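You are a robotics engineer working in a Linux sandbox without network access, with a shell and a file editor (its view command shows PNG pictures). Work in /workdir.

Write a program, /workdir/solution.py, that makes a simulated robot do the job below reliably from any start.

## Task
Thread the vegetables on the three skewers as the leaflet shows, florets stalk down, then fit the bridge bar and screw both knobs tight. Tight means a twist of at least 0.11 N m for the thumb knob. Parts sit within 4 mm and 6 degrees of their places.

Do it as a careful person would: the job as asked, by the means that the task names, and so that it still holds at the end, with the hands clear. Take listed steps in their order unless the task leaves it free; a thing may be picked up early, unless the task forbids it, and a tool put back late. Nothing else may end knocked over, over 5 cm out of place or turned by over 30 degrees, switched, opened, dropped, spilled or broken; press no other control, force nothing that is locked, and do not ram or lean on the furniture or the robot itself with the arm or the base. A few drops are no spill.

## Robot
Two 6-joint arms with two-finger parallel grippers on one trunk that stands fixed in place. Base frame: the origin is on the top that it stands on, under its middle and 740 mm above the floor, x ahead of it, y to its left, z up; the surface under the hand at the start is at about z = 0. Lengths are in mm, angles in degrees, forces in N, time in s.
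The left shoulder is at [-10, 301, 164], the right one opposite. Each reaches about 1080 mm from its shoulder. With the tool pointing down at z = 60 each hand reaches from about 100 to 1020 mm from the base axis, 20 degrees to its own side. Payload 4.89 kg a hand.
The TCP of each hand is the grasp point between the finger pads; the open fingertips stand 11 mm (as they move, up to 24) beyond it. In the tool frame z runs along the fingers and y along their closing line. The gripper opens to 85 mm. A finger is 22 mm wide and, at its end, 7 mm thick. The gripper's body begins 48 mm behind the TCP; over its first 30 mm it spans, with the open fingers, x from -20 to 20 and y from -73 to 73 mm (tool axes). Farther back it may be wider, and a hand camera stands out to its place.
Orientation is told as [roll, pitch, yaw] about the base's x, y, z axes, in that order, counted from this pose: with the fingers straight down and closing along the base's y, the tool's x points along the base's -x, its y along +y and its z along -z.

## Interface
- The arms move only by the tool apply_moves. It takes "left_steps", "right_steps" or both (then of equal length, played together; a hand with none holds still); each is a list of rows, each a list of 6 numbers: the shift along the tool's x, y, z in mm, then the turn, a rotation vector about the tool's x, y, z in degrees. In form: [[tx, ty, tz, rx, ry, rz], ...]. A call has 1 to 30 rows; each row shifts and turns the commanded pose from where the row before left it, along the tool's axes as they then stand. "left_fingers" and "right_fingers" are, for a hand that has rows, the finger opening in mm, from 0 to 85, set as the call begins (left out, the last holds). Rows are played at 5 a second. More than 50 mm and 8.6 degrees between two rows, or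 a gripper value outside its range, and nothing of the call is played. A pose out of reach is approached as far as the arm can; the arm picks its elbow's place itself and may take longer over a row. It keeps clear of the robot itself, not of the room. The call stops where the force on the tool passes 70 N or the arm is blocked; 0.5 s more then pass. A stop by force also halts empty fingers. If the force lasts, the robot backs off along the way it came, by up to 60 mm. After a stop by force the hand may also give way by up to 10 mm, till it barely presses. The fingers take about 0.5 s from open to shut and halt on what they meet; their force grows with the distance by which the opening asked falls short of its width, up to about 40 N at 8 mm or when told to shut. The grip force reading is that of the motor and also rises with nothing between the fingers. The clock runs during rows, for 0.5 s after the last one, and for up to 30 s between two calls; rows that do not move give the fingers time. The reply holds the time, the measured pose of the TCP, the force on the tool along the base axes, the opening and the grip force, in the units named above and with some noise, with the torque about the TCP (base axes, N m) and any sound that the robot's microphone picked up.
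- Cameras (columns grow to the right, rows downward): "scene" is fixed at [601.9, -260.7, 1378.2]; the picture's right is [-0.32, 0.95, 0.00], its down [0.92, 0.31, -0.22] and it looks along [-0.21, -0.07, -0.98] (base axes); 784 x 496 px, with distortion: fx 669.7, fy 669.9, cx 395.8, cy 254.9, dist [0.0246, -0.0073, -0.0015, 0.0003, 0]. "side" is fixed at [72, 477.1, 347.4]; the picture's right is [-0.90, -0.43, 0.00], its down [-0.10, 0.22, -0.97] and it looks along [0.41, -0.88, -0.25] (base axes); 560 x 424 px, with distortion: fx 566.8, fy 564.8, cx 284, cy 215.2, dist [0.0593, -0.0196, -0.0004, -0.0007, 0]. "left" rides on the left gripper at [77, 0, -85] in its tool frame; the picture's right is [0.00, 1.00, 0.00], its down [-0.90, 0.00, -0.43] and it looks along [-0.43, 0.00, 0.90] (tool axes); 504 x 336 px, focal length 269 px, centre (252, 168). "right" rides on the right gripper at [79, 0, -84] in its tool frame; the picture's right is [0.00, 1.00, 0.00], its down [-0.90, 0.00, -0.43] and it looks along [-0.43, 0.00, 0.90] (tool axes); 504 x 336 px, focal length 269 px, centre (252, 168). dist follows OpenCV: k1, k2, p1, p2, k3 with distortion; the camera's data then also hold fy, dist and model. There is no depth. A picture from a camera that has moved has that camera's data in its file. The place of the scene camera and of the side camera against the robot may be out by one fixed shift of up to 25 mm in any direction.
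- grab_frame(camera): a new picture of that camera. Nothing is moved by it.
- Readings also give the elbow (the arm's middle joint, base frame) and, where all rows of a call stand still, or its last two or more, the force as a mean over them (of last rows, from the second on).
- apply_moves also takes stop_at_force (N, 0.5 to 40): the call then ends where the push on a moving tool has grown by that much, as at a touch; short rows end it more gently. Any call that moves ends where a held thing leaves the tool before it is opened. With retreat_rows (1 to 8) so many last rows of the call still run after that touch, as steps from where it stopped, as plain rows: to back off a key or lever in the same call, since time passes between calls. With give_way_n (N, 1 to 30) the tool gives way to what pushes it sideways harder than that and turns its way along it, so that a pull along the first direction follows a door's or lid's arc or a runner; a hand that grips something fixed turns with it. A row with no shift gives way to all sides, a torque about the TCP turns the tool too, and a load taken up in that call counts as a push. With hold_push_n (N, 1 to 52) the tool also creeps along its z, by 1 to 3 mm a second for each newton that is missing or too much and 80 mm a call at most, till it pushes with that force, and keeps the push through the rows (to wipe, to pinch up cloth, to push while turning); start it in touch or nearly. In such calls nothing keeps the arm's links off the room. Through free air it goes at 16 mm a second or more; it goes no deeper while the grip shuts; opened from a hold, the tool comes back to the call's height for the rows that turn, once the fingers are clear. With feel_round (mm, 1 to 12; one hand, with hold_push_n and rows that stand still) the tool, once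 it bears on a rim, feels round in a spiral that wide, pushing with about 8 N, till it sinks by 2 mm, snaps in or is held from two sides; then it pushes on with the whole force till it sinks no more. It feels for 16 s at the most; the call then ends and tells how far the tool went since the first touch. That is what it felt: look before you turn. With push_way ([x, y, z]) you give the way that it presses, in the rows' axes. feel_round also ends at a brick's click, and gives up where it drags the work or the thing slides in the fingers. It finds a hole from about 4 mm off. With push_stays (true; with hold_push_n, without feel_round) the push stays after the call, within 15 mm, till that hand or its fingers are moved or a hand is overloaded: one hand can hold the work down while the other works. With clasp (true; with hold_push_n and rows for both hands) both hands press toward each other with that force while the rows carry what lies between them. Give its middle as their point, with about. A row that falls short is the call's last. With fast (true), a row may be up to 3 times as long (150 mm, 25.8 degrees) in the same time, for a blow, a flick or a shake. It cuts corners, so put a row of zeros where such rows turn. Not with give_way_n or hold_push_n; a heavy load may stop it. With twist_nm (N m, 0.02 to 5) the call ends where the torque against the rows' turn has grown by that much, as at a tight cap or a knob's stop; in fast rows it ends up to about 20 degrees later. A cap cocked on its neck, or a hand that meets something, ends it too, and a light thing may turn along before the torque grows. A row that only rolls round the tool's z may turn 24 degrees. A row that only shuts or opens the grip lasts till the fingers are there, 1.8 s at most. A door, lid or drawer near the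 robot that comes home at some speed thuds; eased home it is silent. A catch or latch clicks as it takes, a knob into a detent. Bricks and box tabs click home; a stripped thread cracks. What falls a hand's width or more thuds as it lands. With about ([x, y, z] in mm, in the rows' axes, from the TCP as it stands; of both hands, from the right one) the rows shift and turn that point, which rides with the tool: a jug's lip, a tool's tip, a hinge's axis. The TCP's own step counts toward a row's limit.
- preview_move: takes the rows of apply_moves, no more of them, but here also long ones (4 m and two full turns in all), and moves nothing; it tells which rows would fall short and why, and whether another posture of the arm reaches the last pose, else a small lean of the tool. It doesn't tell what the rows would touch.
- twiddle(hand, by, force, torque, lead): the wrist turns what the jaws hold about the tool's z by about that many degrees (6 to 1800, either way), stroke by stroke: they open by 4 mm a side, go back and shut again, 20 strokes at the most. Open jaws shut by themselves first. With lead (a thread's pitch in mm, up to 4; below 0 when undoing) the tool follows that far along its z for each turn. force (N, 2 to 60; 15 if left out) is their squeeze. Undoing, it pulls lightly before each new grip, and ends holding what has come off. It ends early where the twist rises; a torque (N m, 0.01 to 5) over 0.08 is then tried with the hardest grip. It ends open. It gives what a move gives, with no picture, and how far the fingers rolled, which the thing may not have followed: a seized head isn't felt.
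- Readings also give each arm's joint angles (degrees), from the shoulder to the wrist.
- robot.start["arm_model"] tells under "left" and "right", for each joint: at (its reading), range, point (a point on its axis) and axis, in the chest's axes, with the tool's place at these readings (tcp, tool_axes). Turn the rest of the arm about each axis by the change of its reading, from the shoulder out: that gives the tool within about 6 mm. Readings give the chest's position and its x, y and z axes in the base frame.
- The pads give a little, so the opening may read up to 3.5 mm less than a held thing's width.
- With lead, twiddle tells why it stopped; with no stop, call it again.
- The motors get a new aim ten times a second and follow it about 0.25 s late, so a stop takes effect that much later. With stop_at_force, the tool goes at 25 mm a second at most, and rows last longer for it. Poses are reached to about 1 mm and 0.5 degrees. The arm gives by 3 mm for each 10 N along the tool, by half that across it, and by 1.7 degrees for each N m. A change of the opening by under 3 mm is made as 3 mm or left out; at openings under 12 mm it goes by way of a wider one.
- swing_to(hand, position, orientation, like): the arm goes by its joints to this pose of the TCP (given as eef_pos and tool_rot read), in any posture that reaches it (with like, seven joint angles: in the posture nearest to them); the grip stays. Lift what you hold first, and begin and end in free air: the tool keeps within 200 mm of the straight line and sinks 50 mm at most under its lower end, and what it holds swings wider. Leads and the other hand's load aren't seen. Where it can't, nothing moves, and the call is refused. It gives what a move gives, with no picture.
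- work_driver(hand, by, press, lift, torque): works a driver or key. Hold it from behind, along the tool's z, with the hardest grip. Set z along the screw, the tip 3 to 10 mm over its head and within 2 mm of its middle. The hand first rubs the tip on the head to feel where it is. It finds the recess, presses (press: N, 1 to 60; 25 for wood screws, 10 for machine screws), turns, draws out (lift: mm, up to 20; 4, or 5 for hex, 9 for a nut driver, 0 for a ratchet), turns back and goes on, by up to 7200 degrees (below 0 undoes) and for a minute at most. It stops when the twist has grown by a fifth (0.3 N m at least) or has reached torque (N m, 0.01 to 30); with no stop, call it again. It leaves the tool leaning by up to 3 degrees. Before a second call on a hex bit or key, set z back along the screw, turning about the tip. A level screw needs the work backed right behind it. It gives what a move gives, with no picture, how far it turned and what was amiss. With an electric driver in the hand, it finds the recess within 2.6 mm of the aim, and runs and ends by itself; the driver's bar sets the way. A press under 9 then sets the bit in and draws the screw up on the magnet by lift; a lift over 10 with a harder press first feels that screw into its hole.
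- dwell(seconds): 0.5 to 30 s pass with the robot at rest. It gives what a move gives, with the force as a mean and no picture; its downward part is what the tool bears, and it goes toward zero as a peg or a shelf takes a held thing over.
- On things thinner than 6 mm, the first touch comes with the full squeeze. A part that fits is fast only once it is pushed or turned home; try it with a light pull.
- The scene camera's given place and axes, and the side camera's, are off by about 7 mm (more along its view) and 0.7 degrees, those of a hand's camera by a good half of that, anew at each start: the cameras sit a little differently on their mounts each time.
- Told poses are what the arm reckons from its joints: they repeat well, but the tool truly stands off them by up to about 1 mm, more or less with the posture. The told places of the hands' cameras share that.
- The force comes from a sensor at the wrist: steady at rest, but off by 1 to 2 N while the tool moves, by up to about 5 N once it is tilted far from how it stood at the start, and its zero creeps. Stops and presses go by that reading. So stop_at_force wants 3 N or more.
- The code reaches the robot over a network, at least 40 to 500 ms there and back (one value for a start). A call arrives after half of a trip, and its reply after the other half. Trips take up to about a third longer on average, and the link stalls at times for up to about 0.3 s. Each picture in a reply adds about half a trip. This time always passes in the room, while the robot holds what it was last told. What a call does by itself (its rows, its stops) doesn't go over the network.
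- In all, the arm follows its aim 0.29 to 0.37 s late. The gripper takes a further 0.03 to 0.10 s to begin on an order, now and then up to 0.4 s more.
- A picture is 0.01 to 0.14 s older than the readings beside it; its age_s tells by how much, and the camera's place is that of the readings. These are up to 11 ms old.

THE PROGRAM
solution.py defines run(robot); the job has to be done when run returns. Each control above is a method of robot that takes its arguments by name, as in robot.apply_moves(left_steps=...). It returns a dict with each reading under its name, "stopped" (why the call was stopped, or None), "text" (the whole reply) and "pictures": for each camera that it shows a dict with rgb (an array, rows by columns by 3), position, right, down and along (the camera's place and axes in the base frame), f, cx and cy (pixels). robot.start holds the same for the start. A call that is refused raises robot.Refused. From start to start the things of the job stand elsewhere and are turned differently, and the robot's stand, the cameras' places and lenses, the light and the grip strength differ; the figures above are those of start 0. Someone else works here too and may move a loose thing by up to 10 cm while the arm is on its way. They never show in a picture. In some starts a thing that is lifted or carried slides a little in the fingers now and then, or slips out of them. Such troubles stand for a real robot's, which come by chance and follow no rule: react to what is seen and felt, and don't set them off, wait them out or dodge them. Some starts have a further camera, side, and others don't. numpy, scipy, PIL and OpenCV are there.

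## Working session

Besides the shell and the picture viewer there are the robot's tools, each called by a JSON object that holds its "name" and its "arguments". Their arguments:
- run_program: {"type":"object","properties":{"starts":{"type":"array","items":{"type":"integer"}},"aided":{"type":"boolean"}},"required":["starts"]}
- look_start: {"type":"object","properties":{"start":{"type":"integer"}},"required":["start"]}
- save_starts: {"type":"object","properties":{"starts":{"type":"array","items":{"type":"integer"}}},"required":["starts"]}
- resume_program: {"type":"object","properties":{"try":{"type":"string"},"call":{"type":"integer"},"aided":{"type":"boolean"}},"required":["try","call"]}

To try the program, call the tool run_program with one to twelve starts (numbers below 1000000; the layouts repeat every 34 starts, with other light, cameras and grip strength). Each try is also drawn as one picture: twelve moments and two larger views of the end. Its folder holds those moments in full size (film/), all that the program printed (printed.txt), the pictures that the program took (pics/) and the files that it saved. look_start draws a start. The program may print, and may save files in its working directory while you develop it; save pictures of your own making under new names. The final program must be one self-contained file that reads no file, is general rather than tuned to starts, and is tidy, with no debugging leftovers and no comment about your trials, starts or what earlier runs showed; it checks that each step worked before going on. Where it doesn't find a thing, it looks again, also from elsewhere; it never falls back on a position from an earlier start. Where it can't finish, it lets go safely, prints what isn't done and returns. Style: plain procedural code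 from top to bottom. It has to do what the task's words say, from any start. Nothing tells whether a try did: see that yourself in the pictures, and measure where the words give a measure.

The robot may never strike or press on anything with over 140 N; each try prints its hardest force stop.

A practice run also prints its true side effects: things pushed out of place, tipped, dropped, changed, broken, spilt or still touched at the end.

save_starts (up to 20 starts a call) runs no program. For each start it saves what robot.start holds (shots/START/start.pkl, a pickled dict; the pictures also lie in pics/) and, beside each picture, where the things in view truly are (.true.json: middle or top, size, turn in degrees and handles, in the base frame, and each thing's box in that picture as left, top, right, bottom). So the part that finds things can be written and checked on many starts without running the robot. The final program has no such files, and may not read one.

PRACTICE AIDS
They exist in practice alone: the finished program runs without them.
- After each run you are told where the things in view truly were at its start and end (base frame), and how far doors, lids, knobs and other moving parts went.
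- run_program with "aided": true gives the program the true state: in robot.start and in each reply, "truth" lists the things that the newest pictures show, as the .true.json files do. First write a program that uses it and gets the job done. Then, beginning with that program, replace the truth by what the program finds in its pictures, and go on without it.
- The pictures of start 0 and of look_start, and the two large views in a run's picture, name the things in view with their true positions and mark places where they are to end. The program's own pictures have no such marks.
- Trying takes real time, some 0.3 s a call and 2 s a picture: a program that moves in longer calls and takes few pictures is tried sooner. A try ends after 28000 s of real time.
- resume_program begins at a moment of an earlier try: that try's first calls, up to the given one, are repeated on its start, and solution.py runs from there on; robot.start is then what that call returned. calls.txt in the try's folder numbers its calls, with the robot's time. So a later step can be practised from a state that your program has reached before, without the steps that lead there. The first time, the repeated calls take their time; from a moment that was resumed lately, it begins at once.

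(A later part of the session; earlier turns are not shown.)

```bash
cd /workdir && cat src/c_view.py src/d_calib.py src/e_fit.py
```

```text
# ---------------------------------------------------------------- pictures

WOOD_TINT = np.array([0.22, -0.28])
BALL = unit(np.array([way for way in itertools.product((-1.0, 0.0, 1.0), repeat=3) if any(way)]))


def camera_pose(picture):
    axes = np.array([picture["right"], picture["down"], picture["along"]], float).T
    return make_pose(picture["position"], Rotation.from_matrix(axes).as_matrix())


def project(view, points):
    local = (points - view["eye"][:3, 3]) @ view["eye"][:3, :3]
    return view["f"] * local[..., :2] / np.maximum(local[..., 2:], 1.0) + view["middle"]


def rays(view, pixels):
    flat = (np.asarray(pixels, float) - view["middle"]) / view["f"]
    return unit(np.concatenate([flat, np.ones_like(flat[..., :1])], -1)) @ view["eye"][:3, :3].T


def sample(image, pixels):
    """The image's values at these places, between the pixels too; 0 outside."""
    where = np.clip(pixels - 0.5, -10, 5000).astype(np.float32).reshape(-1, pixels.shape[-2], 2)
    values = cv2.remap(np.asarray(image, np.float32), where, None, cv2.INTER_LINEAR)
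    return values.reshape(pixels.shape[:-1] + image.shape[2:])


def blot_out(mask, view, points):
    """Clears the pixels that a convex body with these corners hides."""
    points = np.asarray(points, float)
    points = points[(points - view["eye"][:3, 3]) @ view["eye"][:3, 2] > 15]
    if len(points) > 2:
        pixels = np.clip((project(view, points) - 0.5) * 16, -3e5, 3e5).round().astype(np.int32)
        cv2.fillConvexPoly(mask, cv2.convexHull(pixels), 0, shift=4)


def colour_gains(images):
    """Gains that make white neutral and give the table its usual brightness."""
    pixels = np.vstack([cv2.blur(image.astype(np.float32), (5, 5))[::3, ::3].reshape(-1, 3) for image in images])
    pixels = pixels[(pixels.max(1) > 60) & (pixels.max(1) < 245)] + 1
    tint = np.log(pixels[:, ::2] / pixels[:, 1:2])
    counts = ndimage.gaussian_filter(np.histogram2d(*tint.T, bins=200, range=[[-1, 1], [-1, 1]])[0], 2.5)
    pairs = counts * np.roll(counts, -np.round(WOOD_TINT * 100).astype(int), (0, 1))
    white = (np.array(np.unravel_index(np.argmax(pairs), pairs.shape)) - 99.5) / 100
    wood = np.linalg.norm(tint - white - WOOD_TINT, axis=1) < 0.08
    return np.exp([-white[0], 0, -white[1]]) * 105 / np.median(pixels[wood, 1])


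def clear_of_robot(view, rods, margin=5):
    """The pixels that neither the fingers nor these rods hide."""
    y, tip = view["opening"] / 2, fingertip(view["opening"])
    mask = np.ones(view["raw"].shape[:2], np.uint8)
    for side in (-1, 1):
        for wide, ys, zs in ((11, (0, 8), (0, -38)), (9, (0, 13), (-7, -38)), (16, (1, 34), (-38, -60))):
            corners = [(x, side * (y + b), tip + c) for x in (-wide, wide) for b in ys for c in zs]
            blot_out(mask, view, carry(view["tool"], np.array(corners)))
    for end, other_end, radius in rods:
        blot_out(mask, view, (np.linspace(end, other_end, 6)[:, None] + radius * BALL).reshape(-1, 3))
    return cv2.erode(mask, cv2.getStructuringElement(cv2.MORPH_ELLIPSE, (margin, margin)))


def make_view(cell, hand, picture):
    """A hand camera's picture with even colours and with the camera's corrected place."""
    view = {"hand": hand, "raw": picture["rgb"], "told": camera_pose(picture), "f": picture["f"],
            "middle": np.array([picture["cx"], picture["cy"]]), "opening": opening_of(cell, hand),
            "tool": camera_pose(picture) @ np.linalg.inv(cell["mount"][hand]),
            "arms": [(end[0], other_end[0], radius) for arm in SIDE
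                     for end, other_end, radius in arm_links(cell, arm, joints_of(cell, arm))[1][:4 if arm == hand else 8]]}
    develop(cell, view)
    return view


def ramp(values, zero, one):
    return np.clip((values - zero) / (one - zero), 0, 1)


def colour_maps(rgb, glare):
    """For each material, how much each pixel looks like it, from 0 to 1. In glare, all pale materials look alike."""
    soft = cv2.GaussianBlur(rgb, (0, 0), 0.8) + 4
    light = soft[..., 1]
    red, blue = [np.log(soft[..., k] / light) * (1 + 0.55 * ramp(light, 130, 235)) for k in (0, 2)]
    green = -red - 0.82 * blue
    plain = ramp(abs(green), 0.11, 0.06)
    yellow = ramp(blue, -0.4, -0.52) * ramp(light, 95, 115) * ramp(red, -0.1, -0.04)
    maps = {"wood": plain * ramp(red, 0.08, 0.13) * ramp(light, 22, 32),
            "white": ramp(abs(green), 0.055, 0.03) * ramp(abs(red), 0.08, 0.05) * ramp(light, 60, 85),
            "tray": ramp(blue - red, 0.07, 0.16) * ramp(green, 0.3, 0.2) * ramp(green, -0.2, -0.12),
            "corn": np.maximum(ramp(red, 0.1, 0.17), yellow) * ramp(red, 0.6, 0.48) * ramp(green, 0.1, 0.2) * ramp(light, 32, 48),
            "pale": ramp(abs(red), 0.17, 0.12) * ramp(green, 0.025, 0.06) * ramp(light, 45, 70),
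            "peel": ramp(red, 0.22, 0.15) * ramp(red, -0.4, -0.25) * ramp(green, 0.09, 0.17) * ramp(light, 85, 60),
            "pepper": ramp(green, -0.25, -0.55) * ramp(blue, -0.55, -0.4),
            "knob": ramp(light, 105, 75) * ramp(red, 0.15, 0.08) * ramp(blue - red, 0.2, 0.13) * ramp(green, 0.15, 0.09),
            "metal": ramp(abs(green), 0.1, 0.05) * ramp(abs(red), 0.12, 0.07) * ramp(light, 35, 55)}
    maps["flesh"] = maps["pale"] * ramp(green, 0.11, 0.16)
    maps["courgette"] = np.maximum(maps["peel"], maps["flesh"] * ramp(red + 0.13 * blue, 0.025, 0.005))
    maps["floret"] = maps["pale"] * ramp(green, 0.17, 0.12)
    maps["knob"] = np.maximum(maps["knob"], ramp(light, 45, 30) * ramp(abs(green), 0.25, 0.15))
    maps["glare"] = 0.7 * glare * (1 - yellow)
    for name in ("pale", "flesh", "courgette", "floret"):
        maps[name] = np.maximum(maps[name], maps["glare"])
    return maps


def develop(cell, view):
    hand = view["hand"]
    view["eye"] = view["told"] @ cell["camera_error"][hand]
    gains = cell["gains"][hand].astype(np.float32)
    view["rgb"] = np.minimum(view["raw"] * gains, 255 * gains.min())
    view["maps"] = colour_maps(view["rgb"], ramp(cv2.blur(view["rgb"][..., 1], (3, 3)) / gains.min(), 240, 250))
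    view["tone"] = np.sqrt(cv2.GaussianBlur(view["raw"] * gains, (0, 0), 0.6))
    view["free"] = clear_of_robot(view, view["arms"] + MAST, 5 if hand in cell["calibrated"] else 25)


def look(cell, hand):
    return make_view(cell, hand, cell["robot"].grab_frame(camera=hand)["pictures"][hand])


def close_up(cell, hand):
    """A picture of something so near that only the fingers can hide it."""
    view = look(cell, hand)
    return dict(view, free=clear_of_robot(view, []))


def sight_is_free(cell, hand, joints, target):
    """For rows of joint angles: whether nothing big stands between the hand's camera and the target."""
    pose, links = arm_links(cell, hand, joints)
    eye = (pose @ cell["mount"][hand])[:, :3, 3]
    line = target + np.linspace(0.12, 0.9, 12)[:, None] * (eye - target)[:, None]
    gap = room_distance(cell, line)
    if cell["stand"] is not None and np.linalg.norm(target - cell["stand"][:3, 3]) > 75:
        gap = np.minimum(gap, stand_distance(cell, line) + 6)
    for end, other_end, radius in links[:4] + arm_links(cell, OTHER[hand], joints_of(cell, OTHER[hand]))[1]:
        gap = np.minimum(gap, rod_distance(line, end[:, None], other_end[:, None]) - radius)
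    return gap.min(axis=1) > 14


def viewpoints(cell, hand, target, away, earlier=(), slant=25.0):
    """Tool poses that show the target from a side other than the earlier views', the handiest first."""
    mount = cell["mount"][hand]
    axes = np.array([tool_axes(roll, pitch, yaw) for yaw in range(-180, 180, 20) for pitch in (-35, -18, 0, 22, 45)
                     for roll in (-25, 0, 25)])
    spots = unit(np.array([[x, y, 1.0] for x in (-0.4, 0, 0.4) for y in (-0.25, 0.0)])) * away
    ways = (axes @ mount[:3, :3] @ spots.T).transpose(0, 2, 1).reshape(-1, 3)
    axes, off_middle = np.repeat(axes, len(spots), axis=0), np.tile(np.linalg.norm(spots[:, :2], axis=1) / away, len(axes))
    poses = make_pose(target - ways - axes @ mount[:3, 3], axes)
    joints, good = solve_joints(cell, hand, poses)
    steep = np.degrees(np.arccos(-ways[:, 2] / away))
    cost = (np.linalg.norm((joints - joints_of(cell, hand)) * JOINT_SWEEP, axis=1) / 25 + abs(steep - slant)
            + 15 * off_middle + 0.2 * np.degrees(np.arccos(np.clip(-axes[:, 2, 2], -1, 1))))
    for view in earlier:
        apart = np.degrees(np.arccos(np.clip(unit(ways) @ unit(target - view["eye"][:3, 3]), -1, 1)))
        cost += 2.5 * np.maximum(42 - apart, 0)
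    order = np.array([k for k in np.argsort(cost) if good[k] and steep[k] < 58], int)
    for first in range(0, len(order), 400):
        some = order[first:first + 400]
        good = (clearance(cell, hand, joints[some], 85.0, floor=52.0) > 5) & sight_is_free(cell, hand, joints[some], target)
        if good.any():
            return poses[some][good]
    return poses[:0]


def look_at(cell, hand, target, away, earlier=(), slant=25.0, fingers=85.0, load=None):
    """Takes a picture of the target from about so far away, or from farther where there is no room."""
    for farther in (0, 60, 140):
        for pose in viewpoints(cell, hand, target, away + farther, earlier, slant)[:32:8]:
            if travel(cell, hand, pose, fingers, load):
                return look(cell, hand)
    return None


# ---------------------------------------------------------------- how a hand's camera sits on its mount

def features(view):
    if "features" not in view:
        grey = np.clip(view["rgb"].mean(2), 0, 255).astype(np.uint8)
        finder = cv2.SIFT_create(700, contrastThreshold=0.02, enable_precise_upscale=True)
        points, looks = finder.detectAndCompute(grey, cv2.erode(view["free"], np.ones((9, 9), np.uint8)))
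        view["features"] = np.reshape([point.pt for point in points], (-1, 2)) + 0.5, looks
    return view["features"]


def meeting(eye, way, other_eye, other_way):
    """For pairs of sight lines: by how much they miss each other (radians), and where they come closest."""
    base = other_eye - eye
    normal, other_normal = np.cross(unit(base), way), np.cross(unit(base), other_way)
    miss = np.sum(normal * other_way, -1) / np.sqrt(np.sum(normal ** 2 + other_normal ** 2, -1) + 1e-9)
    across = np.cross(way, other_way)
    reach = np.sum(np.cross(base, other_way) * across, -1) / (np.sum(across ** 2, -1) + 1e-12)
    return miss, eye + reach[..., None] * way


def shared_points(view, other):
    """The pixels at which two views show the same spots."""
    (pixels, looks), (other_pixels, other_looks) = features(view), features(other)
    if min(len(pixels), len(other_pixels)) < 10 or np.linalg.norm(view["eye"][:3, 3] - other["eye"][:3, 3]) < 30:
        return np.zeros((0, 2, 2))
    pairs = np.reshape([(pixels[best.queryIdx], other_pixels[best.trainIdx])
                        for best, second in cv2.BFMatcher().knnMatch(looks, other_looks, k=2)
                        if best.distance < 0.75 * second.distance], (-1, 2, 2))
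    miss, spots = meeting(view["eye"][:3, 3], rays(view, pairs[:, 0]), other["eye"][:3, 3], rays(other, pairs[:, 1]))
    return pairs[(abs(miss) < 0.035) & (spots[:, 2] > -40) & (spots[:, 2] < 0.8 * view["eye"][2, 3])]


def calibrate(cell, hand, views):
    """Finds the camera's true place on the hand, as that at which the views' sight lines meet best."""
    told, ways, weights = [], [], []
    for view, other in itertools.combinations(views, 2):
        pairs = shared_points(view, other)
        if len(pairs) >= 10:
            told += [(view["told"], other["told"])] * len(pairs)
            ways += list(unit(np.concatenate([(pairs - view["middle"]) / view["f"], np.ones((len(pairs), 2, 1))], -1)))
            weights += [view["f"] * min(1.0, np.sqrt(40 / len(pairs)))] * len(pairs)
    if len(told) < 60:
        return False
    told, ways = np.array(told), np.array(ways)

    def misses(error):
        eyes = told @ make_pose(error[:3], turn(error[3:]))
        sight = np.einsum("nkij,nkj->nki", eyes[..., :3, :3], ways)
        return np.r_[weights * meeting(eyes[:, 0, :3, 3], sight[:, 0], eyes[:, 1, :3, 3], sight[:, 1])[0],
                     error / [15, 15, 15, 1.5, 1.5, 1.5]]

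    error = np.zeros(6)
    for scale in (2.0, 0.3):
        error = optimize.least_squares(misses, error, loss="cauchy", f_scale=scale).x
    cell["camera_error"][hand] = make_pose(error[:3], turn(error[3:]))
    cell["calibrated"].add(hand)
    for view in views:
        develop(cell, view)
    return True


# ---------------------------------------------------------------- fitting a shape to its edges in the pictures

def rings(*levels, x=0.0, half=(0.0, 0.0)):
    """Points on circles (radius, z) round the z axis; with half, on rectangles with corners that round."""
    angle = (np.arange(32) + 0.5) * np.pi / 16
    way = np.c_[np.cos(angle), np.sin(angle)]
    return np.vstack([np.c_[radius * way + np.sign(way) * half + [x, 0], np.full(32, z)] for radius, z in levels])


def both_faces(radius, z, material, role, **shape):
    return [(rings((radius, side * z), **shape), material, role) for side in (1, -1)]


# Each shape is a list of convex pieces: their points, their material, and what they are.
SHAPE = {
    "corn": [(rings((19.6, -11), (20.8, -8), (20.8, 8), (19.6, 11)), "corn", "body")]
    + both_faces(15.3, 11, "pale", "face") + both_faces(3.7, 11, "pale", "hole"),
    "courgette": [(rings((19.5, -10), (19.5, 10)), "courgette", "body")]
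    + both_faces(19.0, 10, "flesh", "face") + both_faces(3.7, 10, "pale", "hole"),
    "pepper": [(rings((5.5, -6), (7.5, -3), (7.5, 2), (4.5, 6), half=(10.3, 10.3)), "pepper", "body")]
    + both_faces(0.8, 6, "pepper", "hole", half=(2.7, 2.7)),
    "floret": [(rings((14, -6), (18, -3), (19.3, 2), (18, 7), (14, 12), (7, 15.5)), "floret", "body"),
               (rings((10.5, -16), (11.5, -8)), "pale", "body"), (rings((3.9, 15.5)), "pale", "hole"),
               (rings((3.9, -16)), "pale", "hole"), (rings((10.5, -16)), "flesh", "face")],
    "knob": [(rings((13.3, -8.5), (13.3, 7), (9, 8.5)), "knob", "body")],
    "bar": both_faces(0.1, 5, "metal", "face", half=(81.9, 10.9))
    + [hole for x in (-SKEWER_PITCH, 0, SKEWER_PITCH) for hole in both_faces(3.9, 5, "metal", "hole", x=x)],
    "bar on edge": both_faces(0.1, 11, "metal", "face", half=(81.9, 4.9)),
    "stand": [(rings((14.5, 15.7), half=(90.8, 35.8)), "tray", "body")]}


def corners_of(kind, pose):
    return carry(pose, np.vstack([points for points, _, _ in SHAPE[kind]]))


def contours(kind, pose, view):
    """Where the shape's edges should show: points on them, their outward directions, material and role."""
    found, hulls = [], []
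    eye = (view["eye"][:3, 3] - pose[:3, 3]) @ pose[:3, :3]
    for points, material, role in SHAPE[kind]:
        if role != "body" and unit(eye - points.mean(0))[2] * np.sign(points[0, 2]) < 0.3:
            continue
        points = carry(pose, points)
        pixels = project(view, points).astype(np.float32)
        order = cv2.convexHull(pixels, returnPoints=False)[:, 0]
        sides = pixels[np.roll(order, -1)] - pixels[order]
        run = np.r_[0, np.cumsum(np.linalg.norm(sides, axis=1) + 1e-6)]
        count = int(np.clip(run[-1] / 4, 12, 140))
        marks = (np.arange(count) + 0.5) * run[-1] / count
        side = np.searchsorted(run, marks) - 1
        share = ((marks - run[side]) / np.diff(run)[side])[:, None]
        points = (1 - share) * points[order[side]] + share * points[np.roll(order, -1)[side]]
        found.append((points, unit(sides[side] @ [[0, -1], [1, 0]]), material, role))
        hulls.append(pixels[order] if role == "body" else None)
    for number, (points, outward, material, role) in enumerate(found):
        pixels = project(view, points)
        shown = np.min([sample(view["free"], pixels + step * outward) for step in (-3, 3)], axis=0) > 0.9
        for other, hull in enumerate(hulls):
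            if role == "body" and hull is not None and other != number:
                shown &= [cv2.pointPolygonTest(hull, pixel, False) < 0 for pixel in (pixels + 2 * outward).tolist()]
        if shown.any():
            yield points[shown], outward[shown], material, role


def nearest_edges(view, pixels, outward, material, role, reach):
    """How far out from these pixels the material's edge truly lies, and how plain it is there, from 0 to 1."""
    steps = np.arange(-2 * reach - 5, 2 * reach + 6) / 2
    line = pixels[:, None] + steps[:, None] * outward[:, None]
    tone, inside = sample(view["tone"], line), sample(view["maps"][material], line)
    rise = tone[:, 7:-3] - tone[:, 3:-7]
    if role == "hole":
        strength = np.maximum(rise.sum(-1), 0) / 1.7 * (0.3 + 0.7 * inside[:, 10:])
    elif material == "tray":
        strength = np.maximum(rise[..., 0] - rise[..., 2], 0) * inside[:, :-10]
    else:
        strength = np.linalg.norm(rise, axis=-1) * np.maximum(inside[:, :-10] - 0.85 * inside[:, 10:], 0)
    steps = steps[5:-5]
    best = np.argmax(strength / (1 + (steps / reach) ** 2), axis=1)
    peak = strength[np.arange(len(best)), best]
    near = np.maximum(strength - 0.6 * peak[:, None], 0) * (abs(steps - steps[best][:, None]) <= 1.5) + 1e-9
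    return near @ steps / near.sum(1), ramp(peak, 0.1, 0.7)


def fit_shape(kind, pose, views, slack, reaches=(12, 8, 5, 4, 3, 3), slack_axes=np.eye(3)):
    """Moves the shape from this pose till its edges lie on those in the views. slack tells how far it may be
    off along and about the axes. Returns the pose and, for each role, the share of edges that agree."""
    first = pose
    stiff = np.diag(1 / np.asarray(slack, float)) @ np.kron(np.eye(2), slack_axes.T)
    for reach in reaches:
        slopes, offsets, weights, roles = [np.zeros((0, 6))], [[]], [[]], []
        for view in views:
            for points, outward, material, role in contours(kind, pose, view):
                pixels = project(view, points)
                offset, plain = nearest_edges(view, pixels, outward, material, role, reach)
                slope = np.stack([np.sum((project(view, points + 0.1 * axis) - pixels) * outward, 1) * 10 for axis in np.eye(3)], 1)
                slopes.append(np.c_[slope, np.radians(np.cross(points - pose[:3, 3], slope))])
                offsets.append(offset)
                weights.append(plain)
                roles += [role] * len(points)
        slopes, offsets, weights, roles = np.vstack(slopes), np.hstack(offsets), np.hstack(weights), np.array(roles)
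        strayed = np.r_[pose[:3, 3] - first[:3, 3], turn_between(pose[:3, :3].T, first[:3, :3].T)]
        change = np.zeros(6)
        for _ in range(4):
            trust = 0.4 * weights / (1 + ((offsets - slopes @ change) / (reach / 3)) ** 2)
            change = np.linalg.solve((slopes.T * trust) @ slopes + stiff.T @ stiff,
                                     (slopes.T * trust) @ offsets - stiff.T @ stiff @ strayed)
        pose = make_pose(pose[:3, 3] + change[:3], turn(change[3:]) @ pose[:3, :3])
    agree = weights / (1 + ((offsets - slopes @ change) / 1.5) ** 4)
    scores = {role: float(agree[roles == role].mean()) for role in set(roles)}
    scores["all"] = float(agree.sum() / (len(agree) + 3))
    return pose, scores
```

```bash
cd /workdir && cat src/f_find.py src/g_survey.py
```

```text
# ---------------------------------------------------------------- finding things on the table

MAP_STEP = 3.0
MAP_X, MAP_Y = np.arange(-40.0, 790.0, MAP_STEP), np.arange(-1080.0, 520.0, MAP_STEP)
MAP = np.stack(np.broadcast_arrays(MAP_X[:, None], MAP_Y, 0.0), -1)
LEAFLET_LIMIT = 495.0
WORK_AREA = 400.0


def map_cells(points):
    cells = np.round((points[..., :2] - MAP[0, 0, :2]) / MAP_STEP).astype(int)
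    return tuple(np.moveaxis(np.clip(cells, 0, np.array(MAP.shape[:2]) - 1), -1, 0))


def seen_as(views, points, material):
    """For each point, whether some view shows this material right behind it."""
    return np.max([sample(view["maps"][material] * view["free"], project(view, points)) for view in views], axis=0) > 0.6


def measure_room(cell):
    """Takes the walls to stand where the wood ends, and leaflets where the far strip of the table is hidden."""
    wood = ndimage.binary_opening(seen_as(cell["survey"], MAP, "wood"), np.ones((3, 3)))
    rows, columns = MAP_Y[wood[MAP_X > 60].sum(0) > 12], MAP_X[wood.sum(1) > 12]
    cell["side_wall"] = min(cell["arm_extent"], rows.min(initial=0.0) - 6)
    cell["far_wall"] = max(LEAFLET_LIMIT + 200, columns.max(initial=0.0) + 6)
    hidden = ndimage.label((wood[(MAP_X > 630) & (MAP_X < 680)].sum(0) < 3) & (MAP_Y > cell["side_wall"]))[0]
    fronts = np.max(wood * np.where(MAP_X < 630, MAP_X, 0)[:, None], axis=0)
    cell["leaflets"] = [(max(LEAFLET_LIMIT, np.percentile(fronts[run][8:-8], 85) - 2), MAP_Y[run][0] - 3, MAP_Y[run][-1] + 3)
                        for run, in ndimage.find_objects(hidden) if len(MAP_Y[run]) > 30]


def clear_of_furniture(cell, view):
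    """The pixels that neither the robot, a leaflet nor a threaded part hides."""
    mask = view["free"].copy()
    for front, low, high in cell["leaflets"]:
        blot_out(mask, view, [(front + back, y, z) for y in np.linspace(low, high, 12)
                              for back, z in ((0, 0), (45, 90), (90, 180), (135, 265), (230, 0))])
    for shoulder in cell["shoulder"].values():
        blot_out(mask, view, rings((79, 0), (79, 22)) + shoulder * [1, 1, 0])
    for index, stack in enumerate(cell["stacks"]):
        if stack:
            blot_out(mask, view, rings((23, COLLAR_TOP), (23, stack_top(cell, index))) + skewer_foot(cell["stand"], index))
    if cell["bar_on"]:
        blot_out(mask, view, carry(cell["stand"], rings((3, 100), (3, 132), half=(82, 12))))
    return mask


def top_view(cell, views, z=15.0):
    """The views laid out as one map from above: each material's share, and how well each spot was seen."""
    points, total, maps = MAP + z * UP, np.zeros(MAP.shape[:2]), {}
    for view in views:
        sight = view["eye"][:3, 3] - points
        steep, pixels = unit(sight)[..., 2], project(view, points)
        weight = sample(clear_of_furniture(cell, view), pixels) * ramp(steep, 0.55, 1.0) ** 2 * (sight @ view["eye"][:3, 2] < -30)
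        total += weight
        for name in ("wood", "white", "glare", "tray", "metal", "corn", "courgette", "pepper", "floret", "knob"):
            maps[name] = maps.get(name, 0) + weight * sample(view["maps"][name], pixels)
    on_table = (MAP[..., 1] > cell["side_wall"] + 8) & (MAP[..., 0] < cell["far_wall"] - 8) & (total > 0.01)
    return dict({name: (share * on_table / (total + 1e-6)).astype(np.float32) for name, share in maps.items()}, seen=total)


def mean_round(image, outer, inner=0.0):
    steps = np.arange(-20, 21) * MAP_STEP
    off = np.hypot(steps[:, None], steps)
    ring = (off <= outer) & (off >= inner)
    return cv2.filter2D(image, -1, ring / ring.sum())


def round_spot(image, radius, surround=1.0):
    """For each cell, how well a disc of this radius stands out from its surround."""
    return mean_round(image, radius - 2) - surround * mean_round(image, radius + 14, radius + 8)


def peaks(score, least, apart):
    """The map's cells with the highest scores, best first."""
    cells = np.argwhere((score == ndimage.maximum_filter(score, 5)) & (score > least))
    kept = []
    for spot in sorted(map(tuple, cells), key=lambda spot: -score[spot])[:200]:
        if all(np.linalg.norm(MAP[spot] - MAP[other]) > apart for other in kept):
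            kept.append(spot)
    return kept


def best_box(image, inner, outer):
    """For each cell, how well a box of these half sizes stands out from its surround, and its best heading."""
    steps = np.arange(-42, 43) * MAP_STEP
    headings, scores = np.arange(-180, 0, 5), []
    for angle in np.radians(headings):
        x = abs(steps[:, None] * np.cos(angle) + steps * np.sin(angle))
        y = abs(steps * np.cos(angle) - steps[:, None] * np.sin(angle))
        box = (x < inner[0]) & (y < inner[1])
        surround = (x < outer[0]) & (y < outer[1]) & ((x > inner[0] + 6) | (y > inner[1] + 6))
        scores.append(cv2.filter2D(image, -1, box / box.sum() - surround / surround.sum()))
    return np.max(scores, axis=0), headings[np.argmax(scores, axis=0)]


def candidates(chart, kind):
    """Rough poses of what looks like this kind in the map, with their scores, best first."""
    if kind == "stand":
        score, angle = best_box(chart["tray"], (100, 46), (116, 62))
    elif kind == "bar":
        score, angle = best_box(chart["metal"], (79, 8), (92, 22))
    else:
        radius, angle = WIDTH[kind] / 2, np.zeros(MAP.shape[:2])
        if kind in ("courgette", "floret"):
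            score = round_spot(chart[kind] - chart["glare"], radius) + np.maximum(round_spot(chart["glare"], radius, 3.0), 0)
        else:
            score = round_spot(chart[kind], radius)
        if kind == "corn":
            score *= 1.4
        elif kind != "pepper":
            score -= 2 * mean_round(chart["corn"], 22)
    z, least = HEIGHT.get(kind, 0.0) / 2, {"bar": 0.45, "knob": 0.36}.get(kind, 0.25)
    return [(make_pose(MAP[spot] + z * UP, turn(angle[spot] * UP)), score[spot]) for spot in peaks(score, least, 30)]


def doubt(cell, pose, score):
    """How unlikely a find is to be a part of this job: by its looks, and by how far it lies from the stand."""
    return distance(pose, cell["stand"]) + 4 * max(abs(pose[1, 3] - cell["stand"][1, 3]) - WORK_AREA, 0) - 1000 * score


def still_there(part, found, in_sight):
    """Whether a noted part is neither gone nor outdone by a much plainer find at its place."""
    scores = [score for pose, score in found if distance(part["pose"], pose) < 25]
    if not scores:
        return not in_sight[map_cells(part["pose"][:3, 3])]
    return part["sure"] or max(scores) < part["score"] + 0.15


def note_parts(cell, chart, kinds):
    """Brings the list of loose parts up to date with what the map shows."""
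    in_sight = ndimage.minimum_filter(chart["seen"], 17) > 0.15
    for kind in kinds:
        found = [(pose, score) for pose, score in candidates(chart, kind)
                 if min(cell["far_wall"] - pose[0, 3], pose[1, 3] - cell["side_wall"]) > 16]
        found = sorted(found, key=lambda find: doubt(cell, *find))[:6]
        cell["parts"] = [part for part in cell["parts"] if part["kind"] != kind or still_there(part, found, in_sight)]
        for pose, score in found:
            if all(part["kind"] != kind or distance(part["pose"], pose) >= 25 for part in cell["parts"]):
                cell["parts"].append({"kind": kind, "pose": pose, "score": score, "sure": False, "hands failed": []})


def fit_stand(rough, views):
    pose, scores = fit_shape("stand", rough, views, [20, 20, 0.01, 0.01, 0.01, 10], (20, 12, 6, 3, 3))
    return pose, scores["all"]


def measure_stand(cell, views):
    """Finds the stand by its tray's outline, where it was or else anywhere in the views. Returns whether it did."""
    views = [dict(view, free=clear_of_furniture(cell, view)) for view in views]
    fits = [fit_stand(cell["stand"], views)]
    if fits[0][1] < 0.88:
        fits += [fit_stand(rough, views) for rough, _ in candidates(top_view(cell, views), "stand")[:1]]
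    pose, score = max(fits, key=lambda fit: fit[1])
    if score > 0.7:
        cell["stand"] = make_pose(pose[:3, 3] * [1, 1, 0], turn((heading(pose) % 180 - 180) * UP))
    return score > 0.7


def lying_ways(kind):
    """The turns in which a part of this kind may lie, the usual ones first."""
    spins = (0, 30, 60) if kind == "pepper" else (0,)
    yield [turn(spin * UP) for spin in spins]
    leans = {"floret": (25, 56, 90, 125), "bar": (25, 50)}.get(kind, (25, 55, 90))
    yield ([turn(way * UP) @ turn([lean, 0, 0]) @ turn(spin * UP)
            for lean in leans for way in range(0, 360, 180 if kind == "bar" else 45) for spin in spins[:2]]
           + [turn([180, 0, 0])] * (kind == "floret"))


def measure_part(kind, rough, views):
    """A loose part's pose from close views, with its score."""
    best, best_score, slack, reaches = rough, 0.0, [15, 15, 8, 15, 15, 25], (14, 10, 6, 4, 3)
    for ways in lying_ways(kind):
        for way in ways:
            pose, scores = fit_shape(kind, make_pose(rough[:3, 3], rough[:3, :3] @ way), views, slack, reaches)
            score = (2 * scores["all"] + scores.get("hole", scores["all"])) / 3
            if score > best_score:
                best, best_score = pose, score
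        if best_score > 0.68:
            break
    if kind == "bar" and best_score < 0.68:
        pose, scores = fit_shape("bar on edge", shifted(rough, 6 * UP), views, slack, (20,) + reaches)
        if scores["all"] > best_score:
            return pose @ make_pose([0, 0, 0], turn([90, 0, 0])), scores["all"]
    return settle(kind, best, views), best_score


def settle(kind, pose, views):
    """Refines a loose part's pose; one that lies nearly flat on the table or a board is taken to do so exactly."""
    if kind not in ("floret", "knob") and pose[2, 2] < 0:
        pose = pose @ make_pose([0, 0, 0], turn([180, 0, 0]))
    pose, scores = fit_shape(kind, pose, views, [5, 5, 5, 8, 8, 8], (4, 3, 3))
    foot = pose[2, 3] - HEIGHT[kind] / 2
    level = min((0.0, BOARD_TOP), key=lambda z: abs(z - foot))
    if tilt(pose) < (20 if kind == "bar" else 14) and abs(level - foot) < 4:
        flat = make_pose(pose[:3, 3] + (level - foot) * UP, turn(heading(pose) * UP))
        flat, flat_scores = fit_shape(kind, flat, views, [5, 5, 0.05, 0.05, 0.05, 8], (4, 3, 3))
        if flat_scores["all"] > scores["all"] - (0.2 if tilt(pose) < 8 and kind != "bar" else 0.05):
            return flat
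    return pose


# ---------------------------------------------------------------- looking round

def begin(robot):
    start = robot.start
    cell = {"robot": robot, "reading": start, "stand": None, "stacks": [[], [], []], "bar_on": False, "tight": set(), "parts": [],
            "hand": None, "hold": None, "calibrated": set(), "camera_error": {hand: np.eye(4) for hand in SIDE},
            "entries": {hand: [] for hand in SIDE},
            "shoulder": {hand: np.add(start["arm_model"][hand]["point"][0], start["chest position"]) for hand in SIDE},
            "gains": {hand: colour_gains([start["pictures"][hand]["rgb"]]) for hand in SIDE}}
    cell["mount"] = {hand: np.linalg.inv(pose_of(cell, hand)) @ camera_pose(start["pictures"][hand]) for hand in SIDE}
    cell["survey"] = [make_view(cell, hand, start["pictures"][hand]) for hand in SIDE]
    links = arm_links(cell, "right", joints_of(cell, "right"))[1]
    cell["arm_extent"] = min(min(end[0, 1], other_end[0, 1]) - radius for end, other_end, radius in links)
    measure_room(cell)
    return cell


def take_over(cell, hand):
    """Gives this hand the table, with the other arm out of its way."""
    if not (park(cell, OTHER[hand]) or park(cell, hand) and park(cell, OTHER[hand])):
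        return False
    cell["hand"] = hand
    return True


def scan(cell, hand, targets, away, slant=10.0):
    views = []
    for target in targets:
        view = look_at(cell, hand, np.array(target, float), away, slant=slant)
        if view is not None:
            views.append(view)
    return views


def learn_camera(cell, hand):
    """Looks at the stand with the hand turned several ways, to learn its camera's place and colours."""
    views = []
    for roll, pitch, yaw, z in ((0, -10, 0, 250), (0, -5, -55, 230), (22, 0, -20, 210), (0, 20, 0, 200), (-22, 0, 20, 210), (0, -5, 55, 230)):
        place = cell["stand"][:3, 3] + [-pitch - 20, -2 * roll, z]
        if travel(cell, hand, make_pose(place, tool_axes(roll, pitch, 0) @ turn(yaw * UP)), 85):
            views.append(look(cell, hand))
    own = views + [view for view in cell["survey"] if view["hand"] == hand]
    cell["gains"][hand] = colour_gains([view["raw"] for view in own])
    return calibrate(cell, hand, own) and measure_stand(cell, views)


def use_hand(cell, hand):
    return take_over(cell, hand) and (hand in cell["calibrated"] or learn_camera(cell, hand))


def survey(cell, again=0):
    """Looks over the table from the left to the wall, each time again from other places, and notes all that it shows."""
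    views, y = [], 250.0 - 70 * (again % 3)
    columns = [(470, 200), (560, 330, 140), (400, 130, 600)][again % 3]
    while True:
        hand = "left" if y > -470 and (y > -250 or cell["side_wall"] > -700) else "right"
        if take_over(cell, hand):
            row = scan(cell, hand, [(x, y, 0) for x in columns], 330 if again else 400, 20 if again else 10)
            views, cell["survey"], columns = views + row, cell["survey"] + row, columns[::-1]
            measure_room(cell)
        if y < cell["side_wall"] + 130:
            break
        y = max(y - 240, cell["side_wall"] + 100)
    stands = [pose for pose, score in candidates(top_view(cell, views), "stand")[:1] if score > 0.45] if views else []
    if not stands:
        return False
    if cell["stand"] is None or distance(cell["stand"], stands[0]) > 20:
        cell["stand"] = stands[0]
    if not use_hand(cell, "left" if cell["stand"][1, 3] > -330 else "right"):
        return False
    measure_room(cell)
    cell["chart"] = top_view(cell, views)
    note_parts(cell, cell["chart"], HEIGHT)
    return True


def look_round(cell, kind, place):
    """Looks from two sides for a part that was moved or dropped near this place."""
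    views = []
    for away in (340, 300):
        view = look_at(cell, cell["hand"], place * [1, 1, 0], away, views, slant=18)
        views += [view] if view else []
    if views:
        measure_stand(cell, views)
        note_parts(cell, top_view(cell, views), [kind])
```

```bash
cd /workdir && cat src/h_grasp.py
```

```text
# ---------------------------------------------------------------- taking a part

SQUEEZE = {"corn": 3.0, "courgette": 4.2, "pepper": 4.3, "floret": 4.0, "knob": 8.5, "bar": 8.0}
FIRM_GRIP = 9.5
GRIP_DEPTH = {"corn": 8.5, "courgette": 7.5, "pepper": 3.5, "floret": 10.0, "knob": 5.5, "bar": 2.5}
MOST_LEAN = 55.0
LIFT = 70.0
HOVER = 25.0


def plain_grip(kind, askew=0.0):
    """A part's pose in the tool frame when it is taken as usual."""
    return make_pose([0, 0, fingertip(WIDTH[kind]) - GRIP_DEPTH[kind]], turn([0, -askew, 0]) @ TOOL_DOWN)


def width_along(kind, pose, line):
    return np.ptp(corners_of(kind, pose) @ line)


def closing_lines(kind, pose):
    """The directions, square to the part's hole and nearly level, along which the fingers can close on it, with their costs."""
    angles = np.array([90, 270]) if kind == "bar" else np.arange(0, 360, 15)
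    costs = 1.5 * (angles % 90 != 0) + 1.5 * (angles % 45 != 0) if kind == "pepper" else 0.0 * angles
    if kind not in ("pepper", "bar"):
        angles = angles + np.degrees(np.arctan2(-pose[2, 0], pose[2, 1]))
    lines = turn(angles[:, None] * UP)[:, :, 0] @ pose[:3, :3].T
    return [(line, cost + 8 * abs(line[2])) for line, cost in zip(lines, costs) if abs(line[2]) < 0.45]


def finger_points(opening, width):
    return np.array([(x, side * (opening / 2 + out), fingertip(width) - back) for side in (-1, 1) for x in (-11.5, 0, 11.5)
                     for out, back in ((0, 0), (8.5, 0), (14, 12), (22, 34))])


def open_to_view(views, points):
    """For each point, whether some view shows bare table, board or tray behind it, with the point above that."""
    z = points[..., 2]
    return ((seen_as(views, points, "wood") & (z > 1.5)) | (seen_as(views, points, "white") & (z > BOARD_TOP + 1.5))
            | (seen_as(views, points, "tray") & (z > TRAY_FLOOR + 1.5)) | (z > 46))


def grasp_choices(kind, pose):
    """Tool poses that would take the part, with their way of approach, the part's width, its lean in the hand, and their costs."""
    choices = []
    for line, line_cost in closing_lines(kind, pose):
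        up, width = unit(UP - line[2] * line), width_along(kind, pose, line)
        along_hole = np.degrees(np.arctan2(np.cross(up, pose[:3, 2]) @ line, up @ pose[:3, 2]))
        leans = [0, 10, -10, 20, -20, 30, -30, 42, -42, MOST_LEAN, -MOST_LEAN] + [along_hole] * int(2 < abs(along_hole) < 60)
        for lean in leans:
            z = -turn(lean * line) @ up
            axes = np.c_[np.cross(line, z), line, z]
            askew = (lean - along_hole + 180) % 360 - 180
            slides = (0, 22, -22) if kind == "bar" else (0,)
            for slide, short in itertools.product(slides, (0, 1.5, 3, 5, 7.5, 10)):
                aside = -np.sign(axes[2, 0]) * min(abs(lean) / 8, 5.5)
                place = pose[:3, 3] + (slide * pose[:3, 0] if kind == "bar" else 2.0 * (kind == "floret") * pose[:3, 2])
                depth = GRIP_DEPTH[kind] - short
                if depth > -2.5 * min(abs(lean) / 20, 1):
                    tool = make_pose(place - axes @ [aside, 0, fingertip(width) - depth], axes)
                    cost = line_cost + 0.04 * abs(lean) + 0.08 * abs(askew) + 0.5 * short + 0.1 * abs(slide)
                    choices.append((tool, up, round(width), askew, cost))
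    return [np.array(column) for column in zip(*choices)]


def over_clutter(cell, poses, balls, below):
    """For each tool pose, whether one of these balls comes lower than that over something other than bare table or board."""
    points = carry(poses, balls[:, :3])
    bare = ndimage.minimum_filter(cell["chart"]["wood"] + cell["chart"]["white"], 7) > 0.6
    for part in cell["parts"]:
        bare &= np.linalg.norm(MAP[..., :2] - part["pose"][:2, 3], axis=-1) > 30
    return np.any((points[..., 2] - balls[:, 3] < below) & ~bare[map_cells(points)], axis=-1)


def distinct(plans, count):
    """The first plans whose tool poses differ plainly from each other."""
    kept = []
    for plan in plans:
        if len(kept) < count and not any(alike(plan[1], other[1]) for other in kept):
            kept.append(plan)
    return kept


def plan_grasps(cell, hand, kind, pose, index, views=()):
    """The best ways to take the part, as (cost, tool pose, way of approach, opening)."""
    choices = grasp_choices(kind, pose)
    if not choices:
        return []
    tools, ups, widths, askews, costs = choices
    steps = np.round(askews / 5) * 5
    for step in set(steps):
        costs[steps == step] += 0 if plan_threading(cell, hand, kind, plain_grip(kind, step), index) else 8
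    plans = []
    for width, extra in itertools.product(set(widths), (15.0, 9.0)):
        opening, points = width + extra, carry(tools, finger_points(width + extra, width))
        total = costs + (15 - extra) / 4 + 4 * over_clutter(cell, tools, hand_balls(opening)[12:], 30)
        if views:
            total += 2.5 * np.sum(~open_to_view(views, points), axis=1)
        good = np.flatnonzero((widths == width) & (points[..., 2].min(1) > 1.5) & (total < 60))
        for height in (0.0, LIFT, LIFT / 2):
            if len(good):
                room = feasible(cell, hand, shifted(tools[good], height * ups[good]), opening, floor=-15.0)
                total[good] += 0.1 * np.maximum(8 - room, 0) + 0.5 * np.maximum(-room, 0)
                good = good[room > -5]
        plans += [(total[k], tools[k], ups[k], opening) for k in good]
    if not plans:
        return []
    way = np.linalg.norm((solve_joints(cell, hand, [plan[1] for plan in plans])[0] - joints_of(cell, hand)) * JOINT_SWEEP, axis=1)
    return distinct([plans[k] for k in np.argsort([plan[0] for plan in plans] + way / 400)], 16)


def drag_shifts(cell, part):
    """Shifts that would bring a part over bare ground to where the fingers get round it, with their costs.
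    The bar goes crosswise, which also lays it flat."""
    kind, pose, place = part["kind"], part["pose"], part["pose"][:3, 3]
    ways = (90, 270) if kind == "bar" else range(0, 360, 30)
    shifts = np.array([turn((heading(pose) + way) * UP)[:, 0] * far for way in ways for far in (45, 80)])
    balls = load_balls(kind, pose)
    bare = cell["chart"]["white" if corners_of(kind, pose)[:, 2].min() > 5 and tilt(pose) < 5 else "wood"] > 0.6
    bare |= np.linalg.norm(MAP[..., None, :2] - balls[:, :2], axis=-1).min(-1) < balls[0, 3] + 14
    outline = np.reshape(balls[:, None, :3] + rings((balls[0, 3], 0)), (-1, 3))
    blocked = np.mean(~bare[map_cells(outline + np.linspace(0, 1, 8)[:, None, None, None] * shifts[:, None])], axis=(0, 2))
    grips = np.array([tool_axes(0, lean, way) for way in range(0, 360, 30) for lean in (0, 20, -20, 40, -40)])
    tools = make_pose((place + shifts)[:, None] - 18 * grips[:, :, 2], grips)
    holds_there = sum(np.sum(feasible(as_if_parked(cell, OTHER[hand]), hand, tools, 55.0, floor=-15.0) > 0, axis=1) for hand in SIDE)
    costs = 40 * blocked + np.linalg.norm(shifts, axis=1) / 100 - np.log(holds_there + 0.1)
    return [(4 * (costs[k] - costs.min()), shifts[k]) for k in np.argsort(costs)[:2 if kind == "bar" else 4]]


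def plan_drag(cell, hand, part):
    """Ways to draw a part away, as (cost, tool pose on its top, shift), best first."""
    axes = np.array([tool_axes(roll, pitch, way) for way in range(0, 360, 15) for roll in range(-50, 51, 25)
                     for pitch in (0, 20, -20, 40, -40, 55, -55, 65, -65)])
    tips = np.array([(x, y, fingertip(0.0)) for x in (-11, 0, 11) for y in (-7, 0, 7)]) @ axes.transpose(0, 2, 1)
    low = tips[..., 2:] < tips[..., 2:].min(1, keepdims=True) + 1
    top = np.r_[part["pose"][:2, 3], corners_of(part["kind"], part["pose"])[:, 2].max()]
    tools = make_pose(top - np.sum(tips * low, 1) / low.sum(1), axes)
    room = np.min([feasible(cell, hand, shifted(tools, by * UP), 0.0) for by in (HOVER, -5)], axis=0)
    tools, room, plans = tools[room > -4], room[room > -4], []
    for shift_cost, shift in drag_shifts(cell, part) if len(tools) else []:
        left = np.min([room] + [feasible(cell, hand, shifted(tools, by), 0.0) for by in (shift / 2, shift, shift + HOVER * UP)], axis=0)
        costs = shift_cost + 8 * (1 + tools[:, 2, 2]) + np.maximum(12 - left, 0)
        plans += [(cost, tool, shift) for cost, tool in zip(costs[left > -4], tools[left > -4])]
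    return distinct(sorted(plans, key=lambda plan: plan[0]), 12)


def choose_hand(cell, part, index):
    costs = {}
    for hand in SIDE:
        alone = as_if_parked(cell, OTHER[hand])
        plans = plan_grasps(alone, hand, part["kind"], part["pose"], index)
        costs[hand] = plans[0][0] if plans else 40 + min((plan[0] for plan in plan_drag(alone, hand, part)), default=100)
        costs[hand] += 3 * (hand != cell["hand"]) + 5 * part["hands failed"].count(hand)
    return min(costs, key=costs.get)


def examine(cell, hand, part):
    """Looks at the part closely from two sides and measures its pose. Returns the views, or None if it isn't there."""
    kind, views = part["kind"], []
    for _ in range(2):
        view = look_at(cell, hand, part["pose"][:3, 3], 220 if kind == "bar" else 185, views)
        views += [view] if view else []
    if not views:
        return None
    near = [pose for pose, _ in candidates(top_view(cell, views), kind) if distance(pose, part["pose"]) < 25]
    pose, score = measure_part(kind, near[0], views) if near else (None, 0)
    if score < (0.65 if kind in ("knob", "bar") else 0.55):
        return None
    part["pose"] = pose
    return views


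def drag(cell, hand, part):
    """Draws a part out of a corner with the shut fingertips resting lightly on it."""
    for _, tool, shift in plan_drag(cell, hand, part):
        if travel(cell, hand, shifted(tool, HOVER * UP), 0.0, onward=np.array([tool, shifted(tool, shift)])):
            if move_straight(cell, hand, shifted(tool, -6 * UP), 3, stop_at_force=3):
                touching = pose_of(cell, hand)
                rows = [STILL] * 6 + rows_along(touching, straight_line(touching, shifted(touching, shift), 4))
                play(cell, hand, rows, hold_push_n=5, push_way=list(-touching[2, :3]))
                part["pose"] = shifted(part["pose"], shift)
            lift(cell, hand, (HOVER + 10) * UP)
            return


def holds(cell):
    """Whether the part that was taken is still between the fingers."""
    hold = cell["hold"]
    return (hold is not None and cell["reading"][hold["hand"] + "_grip_force"] > 2.5
            and opening_of(cell, hold["hand"]) > hold["width"] - 8)


def close_on(cell, hand, kind, width):
    """Closes the fingers just enough to hold the part without bruising it. Returns whether they found it as wide as it looked."""
    opening = width - SQUEEZE[kind]
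    while opening > min(width, WIDTH[kind]) - SQUEEZE[kind] - 7:
        play(cell, hand, [STILL] * 5, opening)
        force = cell["reading"][hand + "_grip_force"]
        if force > FIRM_GRIP:
            return abs(opening_of(cell, hand) - width) < 5
        if force > 2.5:
            set_fingers(cell, hand, opening_of(cell, hand) + 3)
        opening -= 1.5 if force > 2.5 else 3.0
    return False


def held_edges(kind, grip, view):
    """Where the upper and lower edges of a part that was just taken show in the hand's camera."""
    edges = []
    for points, outward, material, role in contours(kind, view["tool"] @ grip, view):
        pixels = project(view, points)
        offset, plain = nearest_edges(view, pixels, outward, material, role, 4)
        keep = (plain > 0.5) & (abs(outward[:, 1]) > 0.6)
        if keep.any():
            edges.append(((pixels + offset[:, None] * outward)[keep], outward[keep], material, role))
    return edges


def slide_seen(cell, view):
    """By how many pixels the held part has slid or swung in the fingers since it was taken."""
    found = [nearest_edges(view, *edge, 12) for edge in cell["hold"]["edges"]]
    offset, plain = np.hstack(found + [np.zeros((2, 0))])
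    return np.percentile(np.where(plain > 0.3, abs(offset), 12), 40) if len(offset) >= 8 else 0.0


def take(cell, hand, part, index, views):
    """Picks the part up. Returns whether the fingers closed on it."""
    kind, plans = part["kind"], plan_grasps(cell, hand, part["kind"], part["pose"], index, views)
    if not plans or part["hands failed"].count(hand) == 2:
        drag(cell, hand, part)
        return False
    for _, tool, up, opening in plans:
        if travel(cell, hand, shifted(tool, LIFT * up), opening, onward=tool[None]):
            break
    else:
        return False
    view = close_up(cell, hand)
    if fit_shape(kind, part["pose"], [view], [1, 1, 1, 1, 1, 1], (4, 3))[1]["all"] < 0.35:
        return False
    before, part["pose"] = part["pose"], settle(kind, part["pose"], views + [view])
    tool, width = shifted(tool, part["pose"][:3, 3] - before[:3, 3]), width_along(kind, part["pose"], tool[:3, 1])
    stopped = move_straight(cell, hand, shifted(tool, 6 * up), 6, stop_at_force=6) or move_straight(cell, hand, tool, 3, stop_at_force=6)
    if (not stopped or np.linalg.norm(pose_of(cell, hand)[:3, 3] - tool[:3, 3]) < 2.5) and close_on(cell, hand, kind, width):
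        grip = np.linalg.inv(pose_of(cell, hand)) @ part["pose"]
        upright = turn(np.degrees(np.cross(grip[:3, 2], unit(grip[:3, 2] * [1, 0, 1]))))
        grip = make_pose(grip[:3, 3] * [1, 0, 1], upright @ grip[:3, :3])
        cell["hold"] = {"hand": hand, "kind": kind, "width": width, "grip": grip, "slid": False,
                        "edges": held_edges(kind, grip, close_up(cell, hand))}
        cell["parts"] = [other for other in cell["parts"] if other is not part]
    else:
        set_fingers(cell, hand, opening)
    lift(cell, hand, LIFT * up)
    return cell["hold"] is not None


def put_down(cell):
    """Sets the held part down on bare table near the stand, as nearly upright as the hand can lean, and lets it go."""
    hand, kind, grip, width = [cell["hold"][name] for name in ("hand", "kind", "grip", "width")]
    askew = np.degrees(np.arctan2(-grip[0, 2], -grip[2, 2]))
    axes = turn(np.arange(0, 360, 20)[:, None] * UP) @ TOOL_DOWN @ turn([0, -np.clip(askew, -MOST_LEAN, MOST_LEAN), 0])
    bare = cell["chart"]["wood"] > 0.8
    for part in cell["parts"]:
        bare &= np.linalg.norm(MAP[..., :2] - part["pose"][:2, 3], axis=-1) > (85 if part["kind"] == "bar" else 25)
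    bare &= (stand_distance(cell, MAP + 20 * UP) > 25) & (room_distance(cell, MAP) > 50) & (MAP[..., 0] > 180)
    room = np.minimum(ndimage.distance_transform_edt(bare) * MAP_STEP, 95 if kind == "bar" else 50)
    score = room - 0.08 * np.linalg.norm(MAP - cell["stand"][:3, 3], axis=-1) + 100 * (room > 30)
    load, opening = load_balls(kind, grip), width + 12
    spots = peaks(score, 60, 40)[:25]
    uprights = make_pose(np.reshape([MAP[spot] for spot in spots], (-1, 1, 3)) + 15 * UP, turn(np.arange(0, 360, 30)[:, None] * UP) @ TOOL_DOWN)
    cramped = np.sum(feasible(cell, hand, uprights, opening, floor=-15.0) > 5, axis=1) < 5
    for spot in [spots[k] for k in np.argsort(cramped, kind="stable")]:
        tools = make_pose(MAP[spot] - axes @ grip[:3, 3], axes)
        lowest = np.minimum(corners_of(kind, tools @ grip)[..., 2].min(1), carry(tools, finger_points(opening, width))[..., 2].min(1) - 1)
        tools = shifted(tools, -lowest[:, None] * UP)
        left = np.minimum(feasible(cell, hand, tools, opening, floor=-15.0), feasible(cell, hand, shifted(tools, LIFT * UP), opening, load))
        left -= 50 * over_clutter(cell, tools, np.vstack([hand_balls(opening), load]), 30)
        order = np.argsort(np.linalg.norm((solve_joints(cell, hand, tools)[0] - joints_of(cell, hand)) * JOINT_SWEEP, axis=1))
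        for tool in [tools[k] for k in order if left[k] > 3][:2]:
            if holds(cell) and travel(cell, hand, shifted(tool, LIFT * UP), load=load, onward=tool[None]):
                move_straight(cell, hand, shifted(tool, -1.5 * UP), 5, stop_at_force=4)
                set_fingers(cell, hand, opening)
                lift(cell, hand, LIFT * UP)
                return
```

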